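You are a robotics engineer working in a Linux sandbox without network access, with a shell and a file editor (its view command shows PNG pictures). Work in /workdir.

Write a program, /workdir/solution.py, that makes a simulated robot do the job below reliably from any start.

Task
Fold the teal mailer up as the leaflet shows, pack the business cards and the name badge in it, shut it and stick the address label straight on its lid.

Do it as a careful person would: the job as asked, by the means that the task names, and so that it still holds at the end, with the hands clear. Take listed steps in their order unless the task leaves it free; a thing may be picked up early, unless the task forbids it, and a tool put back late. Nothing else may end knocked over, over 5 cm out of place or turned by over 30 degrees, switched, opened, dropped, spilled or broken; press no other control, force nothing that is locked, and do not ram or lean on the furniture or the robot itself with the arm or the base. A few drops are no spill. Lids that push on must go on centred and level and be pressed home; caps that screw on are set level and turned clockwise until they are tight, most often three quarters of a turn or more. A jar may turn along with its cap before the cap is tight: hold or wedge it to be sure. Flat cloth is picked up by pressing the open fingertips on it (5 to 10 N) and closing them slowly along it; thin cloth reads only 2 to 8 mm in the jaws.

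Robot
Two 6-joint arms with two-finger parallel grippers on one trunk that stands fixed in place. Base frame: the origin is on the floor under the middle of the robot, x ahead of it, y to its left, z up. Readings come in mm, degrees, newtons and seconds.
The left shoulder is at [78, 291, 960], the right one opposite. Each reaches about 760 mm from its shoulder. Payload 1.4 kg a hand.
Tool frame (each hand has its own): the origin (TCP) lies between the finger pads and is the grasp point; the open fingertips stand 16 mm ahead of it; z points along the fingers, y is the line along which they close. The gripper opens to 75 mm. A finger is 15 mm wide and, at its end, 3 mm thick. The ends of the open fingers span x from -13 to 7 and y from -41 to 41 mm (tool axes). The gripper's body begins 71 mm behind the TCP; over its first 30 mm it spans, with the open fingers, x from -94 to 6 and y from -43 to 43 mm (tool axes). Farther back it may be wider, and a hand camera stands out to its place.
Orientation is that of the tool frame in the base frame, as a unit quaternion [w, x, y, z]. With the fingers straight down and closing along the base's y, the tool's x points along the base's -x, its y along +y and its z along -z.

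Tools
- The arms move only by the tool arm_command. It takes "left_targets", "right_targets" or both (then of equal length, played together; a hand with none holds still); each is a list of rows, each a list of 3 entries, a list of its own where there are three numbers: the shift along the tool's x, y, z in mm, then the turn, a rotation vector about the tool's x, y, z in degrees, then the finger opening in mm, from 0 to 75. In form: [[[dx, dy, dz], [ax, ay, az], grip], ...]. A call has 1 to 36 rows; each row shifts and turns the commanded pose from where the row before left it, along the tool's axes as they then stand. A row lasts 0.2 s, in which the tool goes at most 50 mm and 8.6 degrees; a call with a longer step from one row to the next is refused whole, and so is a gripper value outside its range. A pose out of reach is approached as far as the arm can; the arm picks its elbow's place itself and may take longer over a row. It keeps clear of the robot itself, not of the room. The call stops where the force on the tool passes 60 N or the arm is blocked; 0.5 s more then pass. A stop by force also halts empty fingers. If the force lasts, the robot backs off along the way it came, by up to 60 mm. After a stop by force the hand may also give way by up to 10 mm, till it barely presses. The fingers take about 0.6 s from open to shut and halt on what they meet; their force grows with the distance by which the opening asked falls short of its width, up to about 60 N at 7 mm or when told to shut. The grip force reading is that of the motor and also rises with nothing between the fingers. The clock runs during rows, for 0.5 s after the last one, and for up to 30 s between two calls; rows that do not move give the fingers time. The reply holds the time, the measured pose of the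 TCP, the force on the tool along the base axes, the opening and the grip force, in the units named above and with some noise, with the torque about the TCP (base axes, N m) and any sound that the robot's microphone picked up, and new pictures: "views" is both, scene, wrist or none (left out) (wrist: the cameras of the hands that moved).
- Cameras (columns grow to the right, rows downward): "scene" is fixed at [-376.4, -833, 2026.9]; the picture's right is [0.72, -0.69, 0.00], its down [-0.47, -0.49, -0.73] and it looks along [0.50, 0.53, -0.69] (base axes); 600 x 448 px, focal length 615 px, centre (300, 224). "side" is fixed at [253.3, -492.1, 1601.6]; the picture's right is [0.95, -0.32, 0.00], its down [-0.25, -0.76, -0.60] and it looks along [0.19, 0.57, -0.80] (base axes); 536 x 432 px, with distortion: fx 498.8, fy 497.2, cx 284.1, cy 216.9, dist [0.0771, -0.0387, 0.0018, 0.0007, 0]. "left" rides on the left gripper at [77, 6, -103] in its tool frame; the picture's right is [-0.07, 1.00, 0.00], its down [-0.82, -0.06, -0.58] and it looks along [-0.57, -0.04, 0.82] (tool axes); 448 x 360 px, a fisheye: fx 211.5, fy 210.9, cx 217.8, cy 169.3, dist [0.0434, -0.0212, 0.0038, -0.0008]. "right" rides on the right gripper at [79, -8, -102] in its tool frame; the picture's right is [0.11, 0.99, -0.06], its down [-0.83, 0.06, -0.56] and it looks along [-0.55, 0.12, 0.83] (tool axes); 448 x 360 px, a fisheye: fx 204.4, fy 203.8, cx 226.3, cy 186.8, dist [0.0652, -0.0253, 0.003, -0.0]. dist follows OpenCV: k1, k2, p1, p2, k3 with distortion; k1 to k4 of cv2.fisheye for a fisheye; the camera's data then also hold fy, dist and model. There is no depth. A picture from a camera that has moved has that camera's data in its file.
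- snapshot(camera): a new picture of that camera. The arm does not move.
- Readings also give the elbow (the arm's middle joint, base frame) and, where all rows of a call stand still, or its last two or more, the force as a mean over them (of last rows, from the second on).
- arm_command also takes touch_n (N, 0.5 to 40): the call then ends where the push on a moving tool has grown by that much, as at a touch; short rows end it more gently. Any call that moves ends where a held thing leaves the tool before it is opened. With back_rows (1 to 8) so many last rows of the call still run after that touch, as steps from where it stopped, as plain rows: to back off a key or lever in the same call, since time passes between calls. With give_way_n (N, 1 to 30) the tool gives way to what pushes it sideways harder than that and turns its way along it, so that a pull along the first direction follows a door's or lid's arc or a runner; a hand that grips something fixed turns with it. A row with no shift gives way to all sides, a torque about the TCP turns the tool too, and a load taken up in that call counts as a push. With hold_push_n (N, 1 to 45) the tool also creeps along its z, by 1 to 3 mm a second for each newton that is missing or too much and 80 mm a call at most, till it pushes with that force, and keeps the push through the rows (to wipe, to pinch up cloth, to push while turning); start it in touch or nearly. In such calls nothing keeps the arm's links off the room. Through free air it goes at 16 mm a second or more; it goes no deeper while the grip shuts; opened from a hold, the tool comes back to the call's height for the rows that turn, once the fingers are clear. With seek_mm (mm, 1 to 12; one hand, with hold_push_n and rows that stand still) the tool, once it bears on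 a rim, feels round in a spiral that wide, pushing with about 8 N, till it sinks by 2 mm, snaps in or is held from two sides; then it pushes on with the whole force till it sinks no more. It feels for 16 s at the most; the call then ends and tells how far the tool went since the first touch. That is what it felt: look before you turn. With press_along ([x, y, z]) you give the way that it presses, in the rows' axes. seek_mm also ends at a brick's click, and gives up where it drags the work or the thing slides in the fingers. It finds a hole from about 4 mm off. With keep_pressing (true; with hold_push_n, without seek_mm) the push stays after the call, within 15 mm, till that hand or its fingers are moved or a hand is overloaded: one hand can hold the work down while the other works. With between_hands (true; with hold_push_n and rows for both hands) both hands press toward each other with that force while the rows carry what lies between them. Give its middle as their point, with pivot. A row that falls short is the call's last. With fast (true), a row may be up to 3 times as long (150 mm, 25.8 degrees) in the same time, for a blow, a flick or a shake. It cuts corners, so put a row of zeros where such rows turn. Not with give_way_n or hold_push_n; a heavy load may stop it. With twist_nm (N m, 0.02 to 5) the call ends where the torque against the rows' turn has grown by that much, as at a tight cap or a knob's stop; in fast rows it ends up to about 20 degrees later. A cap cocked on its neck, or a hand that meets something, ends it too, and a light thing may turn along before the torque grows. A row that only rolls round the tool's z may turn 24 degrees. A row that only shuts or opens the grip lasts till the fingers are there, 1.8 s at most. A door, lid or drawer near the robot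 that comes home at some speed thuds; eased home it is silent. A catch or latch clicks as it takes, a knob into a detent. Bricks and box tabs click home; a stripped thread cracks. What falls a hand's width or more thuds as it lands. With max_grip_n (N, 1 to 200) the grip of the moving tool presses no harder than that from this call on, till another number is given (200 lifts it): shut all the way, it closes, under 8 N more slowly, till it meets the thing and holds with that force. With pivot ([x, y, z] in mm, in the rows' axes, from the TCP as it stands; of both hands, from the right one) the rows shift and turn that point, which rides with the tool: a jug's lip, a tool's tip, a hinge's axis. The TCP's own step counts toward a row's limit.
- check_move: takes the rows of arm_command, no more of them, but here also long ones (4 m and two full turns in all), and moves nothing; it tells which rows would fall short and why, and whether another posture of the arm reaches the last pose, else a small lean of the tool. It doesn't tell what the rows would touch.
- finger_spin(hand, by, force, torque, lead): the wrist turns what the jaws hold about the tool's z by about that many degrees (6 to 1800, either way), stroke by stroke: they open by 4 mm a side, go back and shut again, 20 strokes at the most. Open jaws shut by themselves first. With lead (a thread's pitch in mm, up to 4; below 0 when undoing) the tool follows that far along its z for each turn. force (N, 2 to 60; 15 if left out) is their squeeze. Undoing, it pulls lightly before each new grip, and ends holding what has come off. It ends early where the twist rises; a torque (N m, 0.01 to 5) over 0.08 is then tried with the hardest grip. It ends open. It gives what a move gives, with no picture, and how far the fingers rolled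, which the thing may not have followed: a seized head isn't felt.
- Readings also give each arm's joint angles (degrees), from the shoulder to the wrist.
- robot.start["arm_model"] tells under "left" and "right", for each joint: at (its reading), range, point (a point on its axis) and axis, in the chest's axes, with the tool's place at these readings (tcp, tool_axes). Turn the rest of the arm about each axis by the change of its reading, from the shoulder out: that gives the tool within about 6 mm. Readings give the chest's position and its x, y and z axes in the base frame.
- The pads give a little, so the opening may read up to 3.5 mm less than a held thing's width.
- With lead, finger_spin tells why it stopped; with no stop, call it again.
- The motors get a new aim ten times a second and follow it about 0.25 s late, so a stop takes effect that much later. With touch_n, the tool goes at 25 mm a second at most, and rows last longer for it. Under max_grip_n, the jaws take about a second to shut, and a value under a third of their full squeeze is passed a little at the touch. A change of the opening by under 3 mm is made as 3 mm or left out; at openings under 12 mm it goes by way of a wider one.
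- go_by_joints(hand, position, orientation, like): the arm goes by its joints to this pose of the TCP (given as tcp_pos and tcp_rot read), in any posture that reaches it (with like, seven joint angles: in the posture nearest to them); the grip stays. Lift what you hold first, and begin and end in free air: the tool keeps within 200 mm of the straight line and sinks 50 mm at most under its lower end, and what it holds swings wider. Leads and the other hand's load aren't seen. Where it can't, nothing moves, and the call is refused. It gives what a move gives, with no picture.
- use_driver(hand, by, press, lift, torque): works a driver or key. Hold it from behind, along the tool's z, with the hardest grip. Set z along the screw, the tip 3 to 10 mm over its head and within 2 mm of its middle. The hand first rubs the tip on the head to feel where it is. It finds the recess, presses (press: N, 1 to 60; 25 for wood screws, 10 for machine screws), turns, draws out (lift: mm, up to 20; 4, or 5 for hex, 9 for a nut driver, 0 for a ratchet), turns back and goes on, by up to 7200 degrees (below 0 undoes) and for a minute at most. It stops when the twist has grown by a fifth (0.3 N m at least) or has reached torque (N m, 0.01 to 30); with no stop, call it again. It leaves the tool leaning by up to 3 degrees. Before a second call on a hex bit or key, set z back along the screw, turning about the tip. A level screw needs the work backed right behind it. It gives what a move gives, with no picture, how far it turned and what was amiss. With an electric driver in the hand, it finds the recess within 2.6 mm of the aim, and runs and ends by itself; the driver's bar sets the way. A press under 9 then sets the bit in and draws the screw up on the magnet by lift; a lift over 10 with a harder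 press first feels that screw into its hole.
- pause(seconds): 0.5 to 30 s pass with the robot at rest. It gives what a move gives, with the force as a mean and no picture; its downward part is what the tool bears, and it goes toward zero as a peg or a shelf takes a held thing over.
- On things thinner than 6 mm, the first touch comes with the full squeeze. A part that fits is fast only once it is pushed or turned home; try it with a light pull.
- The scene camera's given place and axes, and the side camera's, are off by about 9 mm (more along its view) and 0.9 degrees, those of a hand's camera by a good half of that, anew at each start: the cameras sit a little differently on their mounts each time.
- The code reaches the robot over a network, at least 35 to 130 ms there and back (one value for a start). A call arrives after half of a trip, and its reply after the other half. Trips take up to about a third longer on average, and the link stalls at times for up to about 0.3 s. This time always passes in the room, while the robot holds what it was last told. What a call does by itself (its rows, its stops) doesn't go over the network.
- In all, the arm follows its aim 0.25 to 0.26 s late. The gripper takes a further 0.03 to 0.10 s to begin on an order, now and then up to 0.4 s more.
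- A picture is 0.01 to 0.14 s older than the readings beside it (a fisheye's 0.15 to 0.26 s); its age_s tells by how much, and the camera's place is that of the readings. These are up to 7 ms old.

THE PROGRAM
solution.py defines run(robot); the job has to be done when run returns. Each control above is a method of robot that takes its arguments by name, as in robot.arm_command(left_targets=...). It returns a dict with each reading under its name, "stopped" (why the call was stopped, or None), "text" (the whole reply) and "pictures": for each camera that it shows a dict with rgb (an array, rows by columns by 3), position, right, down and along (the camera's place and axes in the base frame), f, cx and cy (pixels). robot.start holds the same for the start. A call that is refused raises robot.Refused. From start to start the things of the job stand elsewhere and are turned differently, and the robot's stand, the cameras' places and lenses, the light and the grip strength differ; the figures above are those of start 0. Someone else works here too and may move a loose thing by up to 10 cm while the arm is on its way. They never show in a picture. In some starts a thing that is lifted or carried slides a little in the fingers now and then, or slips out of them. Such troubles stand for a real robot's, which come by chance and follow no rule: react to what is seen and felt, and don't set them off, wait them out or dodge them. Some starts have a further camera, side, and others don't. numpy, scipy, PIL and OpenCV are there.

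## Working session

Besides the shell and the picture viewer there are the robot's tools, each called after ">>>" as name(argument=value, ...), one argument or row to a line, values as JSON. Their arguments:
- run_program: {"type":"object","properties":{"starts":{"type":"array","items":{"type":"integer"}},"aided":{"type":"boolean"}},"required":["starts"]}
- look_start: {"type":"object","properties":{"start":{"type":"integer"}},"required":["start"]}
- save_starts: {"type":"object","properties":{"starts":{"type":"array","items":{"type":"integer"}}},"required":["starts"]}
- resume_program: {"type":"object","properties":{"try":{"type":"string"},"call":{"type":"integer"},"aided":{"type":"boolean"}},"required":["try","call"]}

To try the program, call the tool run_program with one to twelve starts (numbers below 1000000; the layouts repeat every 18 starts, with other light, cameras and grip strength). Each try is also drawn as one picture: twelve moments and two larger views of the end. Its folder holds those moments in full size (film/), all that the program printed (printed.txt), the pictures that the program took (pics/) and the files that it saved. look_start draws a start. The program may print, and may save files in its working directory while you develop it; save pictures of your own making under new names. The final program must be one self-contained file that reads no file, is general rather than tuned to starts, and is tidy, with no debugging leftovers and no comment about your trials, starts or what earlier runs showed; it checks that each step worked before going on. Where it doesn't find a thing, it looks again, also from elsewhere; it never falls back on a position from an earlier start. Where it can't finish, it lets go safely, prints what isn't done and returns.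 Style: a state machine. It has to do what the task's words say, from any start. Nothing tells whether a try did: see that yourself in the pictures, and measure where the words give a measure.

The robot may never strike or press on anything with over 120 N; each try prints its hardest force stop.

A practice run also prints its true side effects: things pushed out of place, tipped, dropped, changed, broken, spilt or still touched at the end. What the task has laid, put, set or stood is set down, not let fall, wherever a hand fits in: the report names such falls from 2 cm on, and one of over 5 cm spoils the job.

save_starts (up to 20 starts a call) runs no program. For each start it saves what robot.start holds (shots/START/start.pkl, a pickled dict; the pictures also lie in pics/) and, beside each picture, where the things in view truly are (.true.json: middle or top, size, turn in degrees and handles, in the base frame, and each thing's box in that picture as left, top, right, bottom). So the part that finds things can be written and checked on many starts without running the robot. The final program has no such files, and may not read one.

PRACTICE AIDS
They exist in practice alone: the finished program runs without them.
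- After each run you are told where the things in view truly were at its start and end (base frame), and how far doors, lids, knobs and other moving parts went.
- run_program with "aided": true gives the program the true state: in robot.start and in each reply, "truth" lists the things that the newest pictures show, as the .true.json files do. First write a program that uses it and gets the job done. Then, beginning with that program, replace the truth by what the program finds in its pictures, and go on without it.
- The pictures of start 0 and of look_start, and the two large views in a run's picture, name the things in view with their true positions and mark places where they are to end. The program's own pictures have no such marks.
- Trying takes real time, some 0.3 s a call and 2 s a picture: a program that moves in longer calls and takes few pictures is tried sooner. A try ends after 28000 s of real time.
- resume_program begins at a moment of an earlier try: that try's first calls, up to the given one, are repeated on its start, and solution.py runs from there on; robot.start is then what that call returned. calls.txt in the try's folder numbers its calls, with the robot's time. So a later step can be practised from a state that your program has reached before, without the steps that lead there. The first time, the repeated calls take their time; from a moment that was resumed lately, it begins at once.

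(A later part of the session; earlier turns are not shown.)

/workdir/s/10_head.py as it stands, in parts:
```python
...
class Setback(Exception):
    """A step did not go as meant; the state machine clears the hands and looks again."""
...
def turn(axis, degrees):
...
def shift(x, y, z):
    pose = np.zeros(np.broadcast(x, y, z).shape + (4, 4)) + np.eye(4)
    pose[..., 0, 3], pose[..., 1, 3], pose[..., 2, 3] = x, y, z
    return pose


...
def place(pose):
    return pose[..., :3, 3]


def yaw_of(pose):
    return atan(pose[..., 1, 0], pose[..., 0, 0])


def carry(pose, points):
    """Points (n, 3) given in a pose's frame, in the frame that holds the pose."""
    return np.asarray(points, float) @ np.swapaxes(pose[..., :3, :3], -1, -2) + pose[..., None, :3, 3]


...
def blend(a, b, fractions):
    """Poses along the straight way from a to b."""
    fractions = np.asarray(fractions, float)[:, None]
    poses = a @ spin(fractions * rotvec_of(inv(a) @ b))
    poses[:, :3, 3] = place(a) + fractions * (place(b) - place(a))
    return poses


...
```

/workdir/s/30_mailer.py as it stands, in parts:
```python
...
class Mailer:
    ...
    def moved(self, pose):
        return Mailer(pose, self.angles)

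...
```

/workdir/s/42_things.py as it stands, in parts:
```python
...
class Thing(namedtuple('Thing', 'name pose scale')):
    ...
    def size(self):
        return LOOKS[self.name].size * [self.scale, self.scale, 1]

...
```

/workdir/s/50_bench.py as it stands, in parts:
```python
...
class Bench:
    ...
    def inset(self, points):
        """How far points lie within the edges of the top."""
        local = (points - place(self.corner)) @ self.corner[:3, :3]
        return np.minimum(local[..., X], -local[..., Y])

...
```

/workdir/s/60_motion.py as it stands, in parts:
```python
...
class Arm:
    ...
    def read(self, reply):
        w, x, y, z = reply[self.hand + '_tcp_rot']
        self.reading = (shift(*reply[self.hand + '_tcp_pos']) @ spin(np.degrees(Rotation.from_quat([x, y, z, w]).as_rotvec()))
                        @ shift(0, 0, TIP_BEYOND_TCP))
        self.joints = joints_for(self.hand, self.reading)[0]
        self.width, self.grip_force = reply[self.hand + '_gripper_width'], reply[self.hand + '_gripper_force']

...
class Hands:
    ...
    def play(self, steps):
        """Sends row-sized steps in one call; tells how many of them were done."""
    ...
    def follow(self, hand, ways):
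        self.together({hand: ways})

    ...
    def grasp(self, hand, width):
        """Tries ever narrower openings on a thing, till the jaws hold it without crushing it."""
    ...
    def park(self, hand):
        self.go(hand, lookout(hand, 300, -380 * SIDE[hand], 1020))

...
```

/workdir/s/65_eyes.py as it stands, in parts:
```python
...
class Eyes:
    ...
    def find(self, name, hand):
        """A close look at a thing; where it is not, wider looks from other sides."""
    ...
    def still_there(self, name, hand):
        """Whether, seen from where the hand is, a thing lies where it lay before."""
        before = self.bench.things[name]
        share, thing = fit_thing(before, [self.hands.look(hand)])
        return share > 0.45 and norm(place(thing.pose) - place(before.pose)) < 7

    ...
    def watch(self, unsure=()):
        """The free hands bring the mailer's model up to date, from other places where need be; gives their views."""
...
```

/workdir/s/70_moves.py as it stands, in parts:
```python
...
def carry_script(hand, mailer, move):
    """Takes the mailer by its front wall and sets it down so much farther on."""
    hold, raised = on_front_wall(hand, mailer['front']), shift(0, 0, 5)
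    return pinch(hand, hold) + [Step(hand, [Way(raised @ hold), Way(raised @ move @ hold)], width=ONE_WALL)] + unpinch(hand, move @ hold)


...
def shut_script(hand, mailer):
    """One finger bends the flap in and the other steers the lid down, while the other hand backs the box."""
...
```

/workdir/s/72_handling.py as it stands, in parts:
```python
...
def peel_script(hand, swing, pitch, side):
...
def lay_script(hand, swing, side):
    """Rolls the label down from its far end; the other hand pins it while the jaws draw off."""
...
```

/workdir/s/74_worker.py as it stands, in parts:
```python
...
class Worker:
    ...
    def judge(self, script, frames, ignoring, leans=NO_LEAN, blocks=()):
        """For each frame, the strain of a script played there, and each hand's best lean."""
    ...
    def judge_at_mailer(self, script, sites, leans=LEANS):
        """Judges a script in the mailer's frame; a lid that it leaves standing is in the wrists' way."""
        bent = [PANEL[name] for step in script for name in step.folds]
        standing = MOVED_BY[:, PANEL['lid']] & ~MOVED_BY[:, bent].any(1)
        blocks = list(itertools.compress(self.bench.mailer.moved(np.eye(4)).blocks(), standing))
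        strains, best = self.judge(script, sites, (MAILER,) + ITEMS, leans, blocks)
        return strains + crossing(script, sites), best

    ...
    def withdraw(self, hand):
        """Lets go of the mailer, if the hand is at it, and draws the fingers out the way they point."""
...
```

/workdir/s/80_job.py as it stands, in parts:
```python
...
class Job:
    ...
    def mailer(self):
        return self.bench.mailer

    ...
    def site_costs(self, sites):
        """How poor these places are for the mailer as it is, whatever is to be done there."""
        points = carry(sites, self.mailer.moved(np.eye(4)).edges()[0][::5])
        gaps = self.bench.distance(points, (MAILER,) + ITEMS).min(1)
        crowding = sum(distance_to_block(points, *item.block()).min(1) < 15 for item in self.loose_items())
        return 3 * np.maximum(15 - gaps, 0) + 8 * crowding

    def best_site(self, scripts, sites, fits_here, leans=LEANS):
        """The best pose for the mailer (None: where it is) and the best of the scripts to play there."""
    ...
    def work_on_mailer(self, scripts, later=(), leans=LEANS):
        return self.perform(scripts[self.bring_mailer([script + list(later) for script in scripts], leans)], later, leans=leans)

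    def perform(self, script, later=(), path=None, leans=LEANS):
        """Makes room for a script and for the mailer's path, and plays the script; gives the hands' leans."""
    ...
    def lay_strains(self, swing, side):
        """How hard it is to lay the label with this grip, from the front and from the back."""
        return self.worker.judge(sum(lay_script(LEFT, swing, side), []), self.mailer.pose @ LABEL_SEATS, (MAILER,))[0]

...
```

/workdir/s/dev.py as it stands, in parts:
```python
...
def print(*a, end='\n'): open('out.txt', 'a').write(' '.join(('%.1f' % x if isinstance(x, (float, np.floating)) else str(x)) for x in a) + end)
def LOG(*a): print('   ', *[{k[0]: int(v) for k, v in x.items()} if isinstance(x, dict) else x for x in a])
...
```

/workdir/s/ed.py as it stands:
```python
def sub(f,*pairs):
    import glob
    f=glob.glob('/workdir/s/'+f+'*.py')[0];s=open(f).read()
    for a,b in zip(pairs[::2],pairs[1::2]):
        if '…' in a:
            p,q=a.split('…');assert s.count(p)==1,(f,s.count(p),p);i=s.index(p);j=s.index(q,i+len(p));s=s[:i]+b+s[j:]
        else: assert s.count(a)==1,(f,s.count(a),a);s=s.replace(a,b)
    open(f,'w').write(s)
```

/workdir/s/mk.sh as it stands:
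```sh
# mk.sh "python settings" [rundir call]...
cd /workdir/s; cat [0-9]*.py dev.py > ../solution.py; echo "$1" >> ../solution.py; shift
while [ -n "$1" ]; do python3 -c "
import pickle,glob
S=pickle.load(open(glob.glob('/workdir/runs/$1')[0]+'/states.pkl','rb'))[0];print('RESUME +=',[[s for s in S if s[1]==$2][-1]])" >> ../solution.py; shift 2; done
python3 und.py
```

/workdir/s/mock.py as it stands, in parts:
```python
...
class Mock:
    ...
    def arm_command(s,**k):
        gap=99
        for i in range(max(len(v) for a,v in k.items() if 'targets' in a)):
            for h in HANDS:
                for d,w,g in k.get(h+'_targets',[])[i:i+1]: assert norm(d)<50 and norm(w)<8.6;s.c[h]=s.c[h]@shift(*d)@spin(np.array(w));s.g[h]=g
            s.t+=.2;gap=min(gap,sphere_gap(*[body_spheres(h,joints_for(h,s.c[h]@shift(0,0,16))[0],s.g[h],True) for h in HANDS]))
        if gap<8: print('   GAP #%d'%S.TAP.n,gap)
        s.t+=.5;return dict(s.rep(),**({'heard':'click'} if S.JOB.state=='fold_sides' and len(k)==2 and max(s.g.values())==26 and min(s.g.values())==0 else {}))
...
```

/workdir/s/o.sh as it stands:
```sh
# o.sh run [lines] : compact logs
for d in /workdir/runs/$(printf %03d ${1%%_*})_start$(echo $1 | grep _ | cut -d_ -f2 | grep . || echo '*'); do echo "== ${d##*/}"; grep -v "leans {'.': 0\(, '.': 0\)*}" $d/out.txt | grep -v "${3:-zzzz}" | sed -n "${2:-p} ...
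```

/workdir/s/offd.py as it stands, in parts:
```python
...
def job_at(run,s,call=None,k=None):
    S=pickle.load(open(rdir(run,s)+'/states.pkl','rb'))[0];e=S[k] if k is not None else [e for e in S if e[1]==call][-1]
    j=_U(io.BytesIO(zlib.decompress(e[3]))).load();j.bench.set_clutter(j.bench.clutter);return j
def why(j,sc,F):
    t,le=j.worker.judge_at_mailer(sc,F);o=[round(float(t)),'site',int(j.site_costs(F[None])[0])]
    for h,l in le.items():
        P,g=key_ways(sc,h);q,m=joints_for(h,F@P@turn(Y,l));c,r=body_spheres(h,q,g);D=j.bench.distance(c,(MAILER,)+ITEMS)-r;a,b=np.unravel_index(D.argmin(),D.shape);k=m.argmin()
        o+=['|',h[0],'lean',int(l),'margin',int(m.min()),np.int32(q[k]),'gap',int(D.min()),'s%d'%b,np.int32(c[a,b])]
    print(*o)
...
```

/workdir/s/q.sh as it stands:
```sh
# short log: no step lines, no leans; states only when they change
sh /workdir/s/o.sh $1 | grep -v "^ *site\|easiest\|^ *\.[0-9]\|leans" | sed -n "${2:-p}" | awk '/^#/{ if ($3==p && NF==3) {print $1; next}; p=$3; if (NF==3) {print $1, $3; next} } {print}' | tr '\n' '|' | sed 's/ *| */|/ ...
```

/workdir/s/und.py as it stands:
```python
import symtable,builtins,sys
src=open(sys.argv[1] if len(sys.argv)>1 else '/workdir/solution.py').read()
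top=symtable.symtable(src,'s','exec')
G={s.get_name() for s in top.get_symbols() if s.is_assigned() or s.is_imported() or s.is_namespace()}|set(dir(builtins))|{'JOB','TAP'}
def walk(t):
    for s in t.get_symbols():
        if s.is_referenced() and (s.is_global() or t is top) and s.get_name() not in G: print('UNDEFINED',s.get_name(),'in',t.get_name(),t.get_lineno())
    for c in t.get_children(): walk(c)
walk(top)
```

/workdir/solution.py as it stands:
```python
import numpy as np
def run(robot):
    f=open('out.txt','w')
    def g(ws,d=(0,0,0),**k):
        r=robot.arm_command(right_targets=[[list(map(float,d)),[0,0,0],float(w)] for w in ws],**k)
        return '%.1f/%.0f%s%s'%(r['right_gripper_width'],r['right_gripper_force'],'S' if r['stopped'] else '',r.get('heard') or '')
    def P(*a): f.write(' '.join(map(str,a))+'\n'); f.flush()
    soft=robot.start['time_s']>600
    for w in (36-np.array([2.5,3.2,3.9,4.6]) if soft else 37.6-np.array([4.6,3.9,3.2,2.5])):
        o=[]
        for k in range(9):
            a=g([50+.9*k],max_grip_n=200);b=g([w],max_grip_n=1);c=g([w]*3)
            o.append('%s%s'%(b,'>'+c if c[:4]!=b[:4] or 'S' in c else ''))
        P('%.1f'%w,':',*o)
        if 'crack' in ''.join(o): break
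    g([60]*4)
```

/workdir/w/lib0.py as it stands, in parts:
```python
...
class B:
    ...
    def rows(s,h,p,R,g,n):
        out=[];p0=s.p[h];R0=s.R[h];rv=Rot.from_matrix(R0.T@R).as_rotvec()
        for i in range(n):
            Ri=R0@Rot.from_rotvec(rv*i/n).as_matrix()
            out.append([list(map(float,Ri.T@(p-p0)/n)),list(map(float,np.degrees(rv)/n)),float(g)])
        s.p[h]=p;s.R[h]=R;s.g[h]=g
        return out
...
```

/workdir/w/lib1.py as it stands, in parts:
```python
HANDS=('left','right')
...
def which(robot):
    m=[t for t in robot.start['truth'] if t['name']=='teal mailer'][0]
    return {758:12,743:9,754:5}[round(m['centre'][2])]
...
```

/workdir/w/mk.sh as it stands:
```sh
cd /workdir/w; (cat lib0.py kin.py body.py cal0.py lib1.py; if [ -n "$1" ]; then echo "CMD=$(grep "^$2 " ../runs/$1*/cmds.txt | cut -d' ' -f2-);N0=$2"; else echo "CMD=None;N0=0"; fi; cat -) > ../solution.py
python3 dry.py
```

```bash
cd /workdir/s; cat > /tmp/g.py <<'E'
exec(open('offd.py').read())
import time
m0=job_at(109,17,458).mailer
R={0:98,1:99,2:105,3:109,4:109,5:105,6:105,7:105,8:105,9:99,10:105,11:109,12:98,13:109,14:99,15:109,16:98,17:109}
xs=np.arange(350,486,15.);ys=np.arange(-240,241,48.);ws=np.array([-106,-90,-74.])
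S=np.array(list(itertools.product(xs,ys,ws)));rows={}
for s,run in R.items():
    j=job_at(run,s,k=1);j.bench.packed={};lab=j.bench.things[LABEL];t0=time.time()
    m=j.bench.mailer=m0.moved(shift(400,0,j.bench.height+1.1))
    sites=shift(S[:,0],S[:,1],place(m.pose)[Z])@turn(Z,S[:,2])
    ok=j.bench.inset(carry(sites, [(x, -HALF_DEPTH, 0) for x in (-HALF_WIDTH, HALF_WIDTH)])).min(-1)>-12
    sites=sites[ok]
    shut=np.min([j.worker.judge_at_mailer(shut_script(h,m),sites,NO_LEAN)[0] for h in HANDS],0)+j.site_costs(sites)
    G={(sw,sd):min(j.worker.judge(peel_script(LEFT,sw,p,sd),lab.pose,(LABEL,))[0]+.4*(p-30) for p in range(30,56,5))+.25*abs(sw) for sw in range(-75,76,15) for sd in (1,-1)}
    lay=np.min([c+j.worker.judge(sum(lay_script(LEFT,*g),[]),sites[:,None]@LABEL_SEATS,(MAILER,)+ITEMS)[0].min(1) for g,c in G.items() if c<45],0)
    T=np.full(len(S),999.);T[ok]=shut+lay;k=T.argmin();kk=(shut+lay).argmin()
    print(s,np.int32(place(lab.pose)[:2]),int(yaw_of(lab.pose)),'best',np.int32(S[k]),int(shut[kk]),int(lay[kk]),'| alone',int(shut.min()),int(lay.min()),np.int32(S[ok][lay.argmin()]),'n<25',(T<25).sum(),'t%d'%(time.time()-t0),flush=True)
E
python3 /tmp/g.py
```

```text
0 [388 372] -4 best [ 410   96 -106] 0 13 | alone 0 4 [ 485 -144 -106] n<25 3 t1
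1 [601 252] -31 best [ 425  192 -106] 0 12 | alone 0 0 [455 -48 -74] n<25 5 t1
2 [411 436] 15 best [ 440  192 -106] 1 7 | alone 0 3 [ 455 -240 -106] n<25 13 t1
3 [439 427] 22 best [ 410   96 -106] 0 11 | alone 0 2 [455 -48 -74] n<25 14 t1
4 [645 297] 39 best [ 440  192 -106] 1 7 | alone 0 0 [455 -48 -74] n<25 11 t0
5 [613 306] -1 best [ 410  144 -106] 0 11 | alone 0 0 [455 -48 -74] n<25 14 t1
6 [582 240] -3 best [ 410  144 -106] 0 11 | alone 0 0 [455 -48 -74] n<25 11 t1
7 [522 263] 33 best [ 410  144 -106] 0 11 | alone 0 0 [455 -48 -74] n<25 5 t1
8 [541 428] 20 best [ 410  144 -106] 0 11 | alone 0 0 [455 -48 -74] n<25 13 t1
9 [588 418] -19 best [ 440  192 -106] 0 8 | alone 0 1 [ 485 -144 -106] n<25 8 t0
10 [326 414] 12 best [ 410  144 -106] 1 20 | alone 0 19 [425 192 -74] n<25 1 t1
11 [525 326] -27 best [ 425  144 -106] 5 11 | alone 0 0 [ 470  -96 -106] n<25 6 t1
12 [615 237] -33 best [ 425  192 -106] 4 10 | alone 0 0 [455 -48 -74] n<25 4 t1
13 [456 263] -8 best [440 -96 -90] 10 11 | alone 0 3 [440  48 -74] n<25 3 t1
14 [563 457] -11 best [ 425  192 -106] 2 11 | alone 0 0 [ 470  -96 -106] n<25 4 t0
15 [635 216] -9 best [ 440  192 -106] 0 7 | alone 0 0 [455 -48 -74] n<25 18 t1
16 [454 239] 27 best [440 -96 -90] 3 11 | alone 0 4 [ 485 -192  -90] n<25 3 t1
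17 [681  34] 0 best [ 455 -192  -74] 17 20 | alone 17 12 [ 440 -240 -106] n<25 0 t0
```

```bash
cd /workdir/s; cat > /tmp/e.py <<'E'
from ed import sub
sub('80', '''        few = np.argsort(costs + liking)[:90:2]…    def work_on_mailer''', '''        order = np.argsort(costs + liking)
        costs += (30 if 20 < self.mailer['back'] < 50 else 10) + 0.5 * liking
        options = []
        for rank, script in enumerate(scripts if fits_here else []):
            options.append((self.worker.judge_at_mailer(script, self.mailer.pose, leans)[0] + 2 * rank, None, rank))
        for few in [order[:90:2]] + np.array_split(order, len(order) // 90 + 1):
            for rank, script in enumerate(scripts):
                totals = costs[few] + self.worker.judge_at_mailer(script, sites[few], leans)[0] + 2 * rank
                options.append((totals.min(), sites[few[totals.argmin()]], rank))
            total, site, choice = cheapest(options)
            if total < costs.min() + 25:
                break
        LOG('site', choice, site is not None and (place(site), yaw_of(site)), total, [int(o[0]) for o in options if o[1] is None], len(options))
        return site, choice

    def bring_mailer(self, scripts, leans=LEANS, overhang=-10):
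        """Takes the mailer to where one of the scripts can be played, and tells which."""
        def jutting(poses):
            return -self.bench.inset(carry(poses, [(x, -HALF_DEPTH, 0) for x in (-HALF_WIDTH, HALF_WIDTH)])).min(-1)

        sites = shift(SITES[:, 0], SITES[:, 1], place(self.mailer.pose)[Z]) @ turn(Z, SITES[:, 2])
        site, choice = self.best_site(scripts, sites[jutting(sites) < overhang], jutting(self.mailer.pose) < overhang + 10, leans)
        if site is not None:
            self.carry_mailer(site)
        return choice

''',
'''        self.work_on_mailer([shut_script(hand, self.mailer) for hand in (RIGHT, LEFT)], leans=NO_LEAN)
''','''        scripts = [shut_script(hand, self.mailer) for hand in (RIGHT, LEFT)]
        self.perform(scripts[self.bring_mailer(scripts, NO_LEAN, overhang=4)], leans=NO_LEAN)
''',
'''class Job:''','''def cheapest(options):
    return min(options, key=lambda option: option[0])


class Job:''',
"return min(options, key=lambda option: option[0])\n\n    def set_aside","return cheapest(options)\n\n    def set_aside",
'''    def lay_strains(self, swing, side):…        if self.eyes.still_there(LABEL, LEFT):''','''    def lay_strains(self, grip, sites):
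        """How hard it is to lay the label with this grip, from the front and from the back."""
        return self.worker.judge(sum(lay_script(LEFT, *grip), []), sites[..., None, :, :] @ LABEL_SEATS, (MAILER,))[0]

    def take_label(self):
        """Peels the label off; where it could not be laid then, the box is first pushed farther out."""
        self.hands.park(RIGHT)
        label = self.eyes.find(LABEL, LEFT)
        pushes = np.array([0, 30, 45, 60, 75, 90, 105])
        sites = self.mailer.pose @ shift(0, pushes, 0)
        push_costs, options = (pushes > 0) * (12 + 0.04 * pushes + self.site_costs(sites)), []
        for swing, side in itertools.product(range(-75, 76, 15), (1, -1)):
            costs = self.lay_strains((swing, side), sites).min(1) + push_costs + 0.25 * abs(swing)
            for pitch in range(30, 56, 5):
                peel = peel_script(LEFT, swing, pitch, side)
                strain = self.worker.judge(peel, label.pose, (LABEL,))[0] + 0.4 * (pitch - 30)
                options.append((costs.min() + strain, pushes[costs.argmin()], peel, (swing, side)))
        cost, push, peel, grip = cheapest(options)
        LOG('label', cost, push, grip, self.lay_strains(grip, self.mailer.pose), self.worker.judge(peel, label.pose, (LABEL,))[0])
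        if push:
            self.perform(self.easiest([push_script(hand, push, side) for hand in HANDS for side in (1, -1)]))
            self.bench.mailer = self.mailer.moved(self.mailer.pose @ shift(0, push, 0))
            self.eyes.watch()
            return 'take_label'
        self.worker.play(peel, label.pose)
''',
"self.label_grip, self.label_home = (swing, side), self","self.label_grip, self.label_home = grip, self",
"self.lay_strains(*self.label_grip).argmin()","self.lay_strains(self.label_grip, self.mailer.pose).argmin()",
'''    def carry_mailer(self, site):…        self.bench.mailer = self.mailer.moved(site)''','''    def easiest(self, scripts):
        return min(scripts, key=lambda script: self.worker.judge_at_mailer(script, self.mailer.pose)[0])

    def carry_mailer(self, site):
        here = self.mailer.pose
        script = self.easiest([carry_script(hand, self.mailer, inv(here) @ site) for hand in HANDS])
        self.perform(script, path=blend(here, site, np.linspace(0, 1, 8)))
''',
'''        self.hands.grasp(RIGHT, item.size[Y])''','''        self.hands.grasp(RIGHT, item.size[Y], HOLDING_GRIP[item.name])''',
'''        self.worker.play([leave], seat)
''','''        self.worker.play([leave], seat)
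        arm.squeeze = FULL_GRIP
''',
'''                self.worker.withdraw(hand)
''','''                self.worker.withdraw(hand)
                self.hands[hand].squeeze = FULL_GRIP
''',
"STATES = (","HOLDING_GRIP = {CARDS: 10, BADGE: 4}       # newtons\nSTATES = (")
sub('70','''def press_steps(''','''def push_script(hand, distance, side):
    """The open fingertips push the shut box away by the foot of its front wall."""
    def at(y, z, speed=8):
        return Way(tip(0, y - HALF_DEPTH - 8, z, (0, 0.45, -1), (0, side, 0)), WIDE_OPEN, speed=speed)

    return [Step(hand, [at(-22, 55), at(-12, 14), at(distance, 14), at(distance - 12, 14), at(distance - 35, 70, 18)], True)]


def press_steps(''')
sub('60','LEAST_GRIP, AMPLE_GRIP = 0.7, 9.0       # newtons','LEAST_GRIP, TOUCHING_GRIP, FULL_GRIP = 0.6, 1, 200      # newtons',
'''        self.adrift = False  ''','''        self.squeeze = FULL_GRIP                # the most that the jaws may press
        self.adrift = False  ''',
"return self.load is not None and self.grip_force < LEAST_GRIP","return self.load is not None and self.grip_force < LEAST_GRIP and self.width < self.held_width - 0.4",
"        self.load = None                        # the thing held, posed in the fingertips' frame\n","        self.load = None                        # the thing held, posed in the fingertips' frame\n        self.held_width = 0.0\n",
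'''self.robot.arm_command(**{hand + '_targets': rows[hand] for hand in rows}))''','''self.robot.arm_command(max_grip_n=min(self[hand].squeeze for hand in rows),
                                                     **{hand + '_targets': rows[hand] for hand in rows}))''',
'''    def grasp(self, hand, width):…    def let_go''','''    def grasp(self, hand, width, force):
        """Closes the jaws on a carton, limited in force against a stiff one and in travel against a soft one."""
        arm = self[hand]
        for opening in width - np.array([3.4, 3.6, 4.2, 5]):
            arm.squeeze = TOUCHING_GRIP
            self.follow(hand, [arm.aim._replace(grip=opening)] * 3)
            arm.squeeze = force
            self.follow(hand, [arm.aim] * 2)
            LOG('grasp', opening, arm.width, arm.grip_force)
            if arm.grip_force > LEAST_GRIP and arm.width < width + 2:
                arm.held_width = arm.width
                return
            self.follow(hand, [arm.aim._replace(grip=width + 12)] * 2)
        raise Setback(f'the {hand} hand finds nothing to hold')

''')
E
PYTHONPATH=. python3 /tmp/e.py; cat > /tmp/g.py <<'E'
exec(open('offd.py').read())
import time
for s,call in ((15,639),(3,554)):
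    j=job_at(109,s,call)
    for h in HANDS:
        for side in (1,-1): why(j,push_script(h,75,side),j.mailer.pose)
j=job_at(109,17,458);t=time.time()
j.carry_mailer=lambda s:print(j.bench.inset(carry(s, [(x, -HALF_DEPTH, 0) for x in (-HALF_WIDTH, HALF_WIDTH)])),[why(j,carry_script(h,j.mailer,inv(j.mailer.pose)@s),j.mailer.pose) for h in HANDS])
j.bring_mailer([shut_script(hand, j.mailer) for hand in (RIGHT, LEFT)],NO_LEAN,4);print(time.time()-t)
E
python3 /tmp/g.py
```

```text
83 site 0 | l lean -6 margin -7 [  49   32  121   15  104 -125] gap -11 s32 [174  32 880]
37 site 0 | l lean 18 margin 41 [38 32 97 46 94 45] gap 3 s35 [193  35 884]
104 site 0 | r lean -6 margin -12 [  57   43  100   24  103 -130] gap -11 s32 [174  32 880]
37 site 0 | r lean 18 margin 29 [49 49 68 58 94 42] gap 3 s35 [193  35 884]
100 site 0 | l lean 0 margin -11 [  50   32  121   10  109 -129] gap -4 s32 [181  31 877]
31 site 0 | l lean 12 margin 44 [40 31 95 43 98 42] gap 5 s35 [195  32 882]
93 site 0 | r lean 0 margin -10 [  56   41  104   19  109 -128] gap -4 s32 [181  31 877]
31 site 0 | r lean 12 margin 35 [48 43 75 52 98 44] gap 5 s35 [195  32 882]
    site 0 (array([ 455. , -144. ,  748.6]), np.float64(-82.0)) 29.370200162351217 [172, 879] 8
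0 site 0 | l lean 0 margin 61 [ 34  33  96  22  63 -41] gap 160 s29 [345 -21 903]
6 site 0 | r lean -6 margin 10 [  -4   31  100   59   48 -107] gap 187 s25 [ 372 -210  900]
[-2.7 74.2] [None, None]
0.2255535125732422
```

```bash
cd /workdir/s; cat > /tmp/e.py <<'E'
from ed import sub
sub('80',"costs.min() + 25","costs.min() + 15","self.perform(self.easiest([push_script(hand, push, side) for hand in HANDS for side in (1, -1)]))","self.perform(self.easiest([push_script(hand, push) for hand in HANDS]), leans=LEANS[:3])")
sub('70',"push_script(hand, distance, side)","push_script(hand, distance)","(0, 0.45, -1), (0, side, 0))","(0, 0.15, -1))")
E
PYTHONPATH=. python3 /tmp/e.py; sh mk.sh "VERBOSE=0" 109_start15 639 109_start17 386 105_start6 453 105_start8 479
```

```text
(no output)
```

>>> resume_program(
  try="109_start15",
  call=639,
  aided=true,
)

```text
start 15: the program ran to its end; ended at 1879 s after 146 calls; force stops 0; side effects: none; picture: runs/120_start15/film.png
truly, at the start (base frame, mm): teal mailer middle [376.0, -91.0, 743.0], turned -120.0 degrees; business cards middle [537.0, -317.0, 752.0], turned 100.0 degrees; teal mailer inside top [379.0, -93.0, 744.0], turned -120.0 degrees; name badge middle [382.0, -400.0, 750.0], turned 74.0 degrees; address label middle [638.0, 219.0, 818.0], turned -99.0 degrees; name slat middle [276.0, -596.0, 758.0], turned -100.0 degrees; name slat middle [312.0, -602.0, 758.0], turned -100.0 degrees; name slat middle [347.0, -609.0, 758.0], turned -100.0 degrees; slat holder middle [365.0, -612.0, 749.0], turned -100.0 degrees; name slat middle [383.0, -615.0, 758.0], turned -100.0 degrees; name slat middle [418.0, -622.0, 758.0], turned -100.0 degrees; teal mailer front wall middle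 [304.0, -49.0, 743.0], turned to -0.0 degrees (shut 90.0, open 0.0); teal mailer left front ear middle [367.0, 56.0, 743.0], turned to -0.0 degrees (shut 90.0, open 0.0); name slat middle [453.0, -628.0, 758.0], turned -100.0 degrees; teal mailer left outer wall middle [441.0, 21.0, 743.0], turned to -0.0 degrees (shut 90.0, open 0.0); teal mailer left wall top middle [457.0, 48.0, 743.0], turned to -0.0 degrees (shut 90.0, open 0.0)
truly, at the end (base frame, mm): teal mailer middle [504.0, 73.0, 743.0], turned -83.0 degrees; business cards middle [509.0, 39.0, 753.0], turned -174.0 degrees; teal mailer inside top [508.0, 74.0, 744.0], turned -83.0 degrees; name badge middle [506.0, 113.0, 752.0], turned -173.0 degrees; address label middle [507.0, 52.0, 801.0], turned -99.0 degrees; name slat middle [276.0, -596.0, 758.0], turned -100.0 degrees; name slat middle [312.0, -602.0, 758.0], turned -100.0 degrees; name slat middle [347.0, -609.0, 758.0], turned -100.0 degrees; teal mailer left wall top middle [492.0, 171.0, 801.0], turned to 96.0 degrees (shut 90.0, open 0.0); name slat middle [383.0, -615.0, 758.0], turned -100.0 degrees; teal mailer left front ear middle [461.0, 167.0, 771.0], turned to 89.5 degrees (shut 90.0, open 0.0); slat holder middle [365.0, -612.0, 749.0], turned -100.0 degrees; teal mailer left outer wall middle [492.0, 174.0, 772.0], turned to 89.6 degrees (shut 90.0, open 0.0); name slat middle [418.0, -622.0, 758.0], turned -100.0 degrees; teal mailer left inner wall middle [492.0, 169.0, 772.0], turned to 83.9 degrees (shut 90.0, open 0.0); teal mailer left lid wing middle [493.0, 160.0, 778.0], turned to 102.9 degrees (shut 90.0, open 0.0)
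truly, parts that move: teal mailer front wall turns from 90 (shut) to 0 (open) degrees: -0 at the start, -0 to 147.7 on the way, 89.4 at the end; teal mailer left front ear turns from 90 (shut) to 0 (open) degrees: -0 at the start, -24.1 to 153.4 on the way, 89.5 at the end; teal mailer left outer wall turns from 90 (shut) to 0 (open) degrees: -0 at the start, -0 to 90.5 on the way, 89.6 at the end; teal mailer left wall top turns from 90 (shut) to 0 (open) degrees: -0 at the start, -0.2 to 102.4 on the way, 96 at the end; teal mailer right inner wall turns from 90 (shut) to 0 (open) degrees: -0 at the start, -0.1 to 105.8 on the way, 83.8 at the end; teal mailer right wall top turns from 90 (shut) to 0 (open) degrees: -0 at the start, -0 to 102.7 on the way, 95.5 at the end; teal mailer right front ear turns from 90 (shut) to 0 (open) degrees: 0 at the start, -24.1 to 153.7 on the way, 89.5 at the end; teal mailer right back ear turns from 90 (shut) to 0 (open) degrees: 0 at the start, -22.5 to 155.5 on the way, 89.5 at the end
```

>>> resume_program(
  try="109_start17",
  call=386,
  aided=true,
)

```text
start 17: the program ran to its end; ended at 1397 s after 225 calls; force stops 0; side effects: none; picture: runs/121_start17/film.png
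truly, at the start (base frame, mm): teal mailer middle [468.0, -237.0, 748.0], turned -114.0 degrees; business cards middle [374.0, -532.0, 756.0], turned 155.0 degrees; teal mailer inside top [472.0, -239.0, 749.0], turned -114.0 degrees; name badge middle [618.0, -514.0, 755.0], turned 102.0 degrees; address label middle [693.0, 33.0, 822.0], turned -90.0 degrees; name slat middle [343.0, -700.0, 764.0], turned -105.0 degrees; teal mailer left front ear middle [443.0, -92.0, 748.0], turned to -0.0 degrees (shut 90.0, open 0.0); name slat middle [380.0, -710.0, 764.0], turned -105.0 degrees; name slat middle [416.0, -719.0, 764.0], turned -105.0 degrees; teal mailer front wall middle [392.0, -203.0, 748.0], turned to 0.0 degrees (shut 90.0, open 0.0); slat holder middle [434.0, -724.0, 754.0], turned -105.0 degrees; teal mailer left outer wall middle [521.0, -119.0, 748.0], turned to 0.0 degrees (shut 90.0, open 0.0); teal mailer left wall top middle [534.0, -90.0, 748.0], turned to 0.0 degrees (shut 90.0, open 0.0); name slat middle [453.0, -729.0, 764.0], turned -105.0 degrees; teal mailer left inner wall middle [547.0, -62.0, 748.0], turned to 0.0 degrees (shut 90.0, open 0.0); teal mailer right inner wall middle [389.0, -413.0, 748.0], turned to 0.0 degrees (shut 90.0, open 0.0)
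truly, at the end (base frame, mm): teal mailer middle [519.0, -131.0, 748.0], turned -78.0 degrees; business cards middle [530.0, -161.0, 758.0], turned -168.0 degrees; teal mailer inside top [523.0, -130.0, 749.0], turned -78.0 degrees; name badge middle [523.0, -89.0, 757.0], turned -168.0 degrees; address label middle [524.0, -149.0, 805.0], turned -92.0 degrees; teal mailer right wall top middle [539.0, -228.0, 806.0], turned to 95.6 degrees (shut 90.0, open 0.0); teal mailer lid middle [519.0, -131.0, 804.0], turned to 91.5 degrees (shut 90.0, open 0.0); teal mailer left wall top middle [498.0, -34.0, 806.0], turned to 95.6 degrees (shut 90.0, open 0.0); teal mailer right lid wing middle [537.0, -217.0, 783.0], turned to 102.9 degrees (shut 90.0, open 0.0); teal mailer right inner wall middle [538.0, -225.0, 777.0], turned to 83.7 degrees (shut 90.0, open 0.0); teal mailer right outer wall middle [540.0, -230.0, 777.0], turned to 89.6 degrees (shut 90.0, open 0.0); teal mailer right front ear middle [509.0, -234.0, 775.0], turned to 89.5 degrees (shut 90.0, open 0.0); teal mailer right back ear middle [569.0, -221.0, 775.0], turned to 89.5 degrees (shut 90.0, open 0.0); teal mailer left lid wing middle [500.0, -45.0, 783.0], turned to 102.8 degrees (shut 90.0, open 0.0); teal mailer left outer wall middle [498.0, -32.0, 777.0], turned to 89.6 degrees (shut 90.0, open 0.0); teal mailer left inner wall middle [499.0, -37.0, 777.0], turned to 83.7 degrees (shut 90.0, open 0.0)
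truly, parts that move: teal mailer left front ear turns from 90 (shut) to 0 (open) degrees: -0 at the start, -11.5 to 151.7 on the way, 89.5 at the end; teal mailer front wall turns from 90 (shut) to 0 (open) degrees: 0 at the start, 0 to 143.4 on the way, 89.4 at the end; teal mailer left outer wall turns from 90 (shut) to 0 (open) degrees: 0 at the start, 0 to 90.5 on the way, 89.6 at the end; teal mailer left wall top turns from 90 (shut) to 0 (open) degrees: 0 at the start, -0.2 to 102.7 on the way, 95.6 at the end; teal mailer left inner wall turns from 90 (shut) to 0 (open) degrees: 0 at the start, 0 to 102.9 on the way, 83.7 at the end; teal mailer right inner wall turns from 90 (shut) to 0 (open) degrees: 0 at the start, 0 to 104.1 on the way, 83.7 at the end; teal mailer right front ear turns from 90 (shut) to 0 (open) degrees: -0 at the start, -11.5 to 147.9 on the way, 89.5 at the end; teal mailer right wall top turns from 90 (shut) to 0 (open) degrees: 0 at the start, 0 to 98.1 on the way, 95.6 at the end
```

```bash
cd /workdir/s; sh q.sh 120; sh q.sh 121
```

```text
== 120_start15|#639 take_label|label 16.2 105 (0, 1) [171.7 555.5] 0.0|T 501,71/-83 fr=90 ba=90 LID=92 fl=91 lfe=90 lbe=90 lw=103 lo=90 lt=96 li=84 rfe=90 rbe=90 rw=103 ro=90 rt=96 ri=84|M [-0.8 0.9 0.1] ?0.00 LID=85|#650|label 1.6 0 (0, 1) [ 0 1052.6] 1.6|#659 stick_label|~#660 address label [506 62 859] -83 35|T 502,71/-83 li=92|held 0.5 [-6 10.3 3.1] [-1.9 -3 16.2]|~#667 address label [510 47 860] -99 35|#674 press_label|press_label: a pose is out of reach|#677|T 501,72/-83 li=84 ri=92|M [-1.3 -1.8 -0 ] ?0.00 lw=79 rw=81|press_label: a pose is out of reach|#684|T 501,72/-83|M [-1.5 -1.9 -0.2] ?0.00 lw=79 rw=81|press_label: a pose is out of reach|#691|T 501,72/-83|M [-1.2 -1.3 -0.2] ?0.00 lw=78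 rw=80|press_label: a pose is out of reach|#709|T 502,73/-83 rw=80|M [-1.6 -0.9 0.1] ?0.00 lw=80 rw=97|press_label: a pose is out of reach|#716|T 502,73/-83 rw=103|M [-1.2 -1.1 -0.1] ?0.00 lw=79|press_label: a pose is out of reach|#723|T 502,73/-83 rw=98|M [-1.4 -1.3 -0.2] ?0.00 lw=79|press_label: a pose is out of reach|#730|T 502,73/-83 rw=103|M [-1.1 -1.5 -0.2] ?0.00 lw=79 rw=97|press_label: a pose is out of reach|#737|T 502,73/-83|M [-1.8 -1.3 -0.2] ?0.00 lw=79 rw=97|press_label: a pose is out of reach|#744|T 502,73/-83|M [-0.8 -1.9 0 ] ?0.00 lw=79|press_label: a pose is out of reach|#751|T 502,73/-83 fl=86|M [-1.5 -1 -0.2] ?0.00 LID=85 lw=77 rw=78|press_label: a pose is out of reach|#758|T 502,73/-83|M [-2.1 -1.4 -0.3] ?0.00 LID=85 lw=77 rw=79|press_label: a pose is out of reach|#765|T 502,73/-83 rw=80|M [-1.3 -1.2 -0.2] ?0.00 LID=85 lw=77|press_label: a pose is out of reach|#772|T 502,73/-83 rw=103|M [-1.4 -2 -0.1] ?0.00 LID=85 lw=76 rw=96|press_label: a pose is out of reach|Not done: press label, inspect|T 502,73/-83|M [-1.6 -1.3 -0.3] ?0.00 LID=85 lw=77 rw=79|#785 t1879 real 255 cpu 37|

== 121_start17|#386 pack|grasp 35.6 38.5 5.0|T 470,-38/-98 fr=89 ba=90 lfe=90 lbe=90 lo=90 lt=97 li=92 rfe=90 rbe=90 ro=90 rt=88 ri=92|T 470,-38/-98 rt=96 ri=84|#408|#411|#411 fold_wings|T 473,-40/-99 lw=103|#426|T 482,-46/-90|T 483,-41/-89 li=84 rw=103 ri=92|#449|#449 fold_flap|T 494,-48/-90 fl=50|#466|#466 shut|T 459,-140/-81|T 447,-142/-78 LID=92 fl=92 ri=84|M [-0.2 -3.3 -0.2] ?0.00 LID=85|#517|#517 take_label|label 18.2 45 (-15, 1) [ 75.7 1311.7] 0.7|T 508,-129/-78|M [-0.4 -4.4 0.2] ?0.00 LID=85|#528|label 4.4 0 (-15, 1) [ 0 1496] 0.7|#535 stick_label|~#536 address label [ 525 -144 867] -82 35|T 508,-129/-78 fl=88 li=92|held 0.3 [-5.2 -3.7 -1.2] [ -1.3 -0.5 -17.9]|stick_label: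 there is no place to look from|#542|T 508,-129/-78|M [-1.2 1 0.4] ?0.01 rw=80|T 508,-129/-78|M [-0 -2 -0.1] ?0.01 LID=96 rw=80|held 0.5 [ -1.1 -11.7 2.6] [ 3.2 -4.1 -20.1]|stick_label: a pose is out of reach|#552|T 508,-129/-78|M [ 0.4 -1.9 -0.1] ?0.01 rw=81|T 508,-129/-78|M [-0.6 0.5 0.3] ?0.01 LID=98 rw=81|stick_label: there is no place to look from|#559|T 508,-129/-78|M [ 0.9 -1.5 -0 ] ?0.01 LID=97 fl=82 rw=81|T 508,-129/-78|M [-0.2 -1.2 0 ] ?0.01 LID=97 rw=81|stick_label: there is no place to look from|#564|T 508,-129/-78|M [ 0.2 -1.2 -0 ] ?0.01 LID=96 fl=82 rw=80|T 508,-129/-78|M [ 0.1 -1.4 0.1] ?0.01 LID=97 rw=80|held 0.6 [-3.6 7.4 0.2] [ 4.3 7 11.2]|~#574 address label [ 527 -152 864] -94 35|#582 press_label|#605 inspect|T 508,-129/-78 fl=82 li=84|M [-0.3 -2.2 0 ] ?0.00 LID=97 rw=80|askew -14.1 [16.1 2.3 60.3]|Not done: the label sits 14 degrees askew.|#611 t1397 real 580 cpu 31|
```

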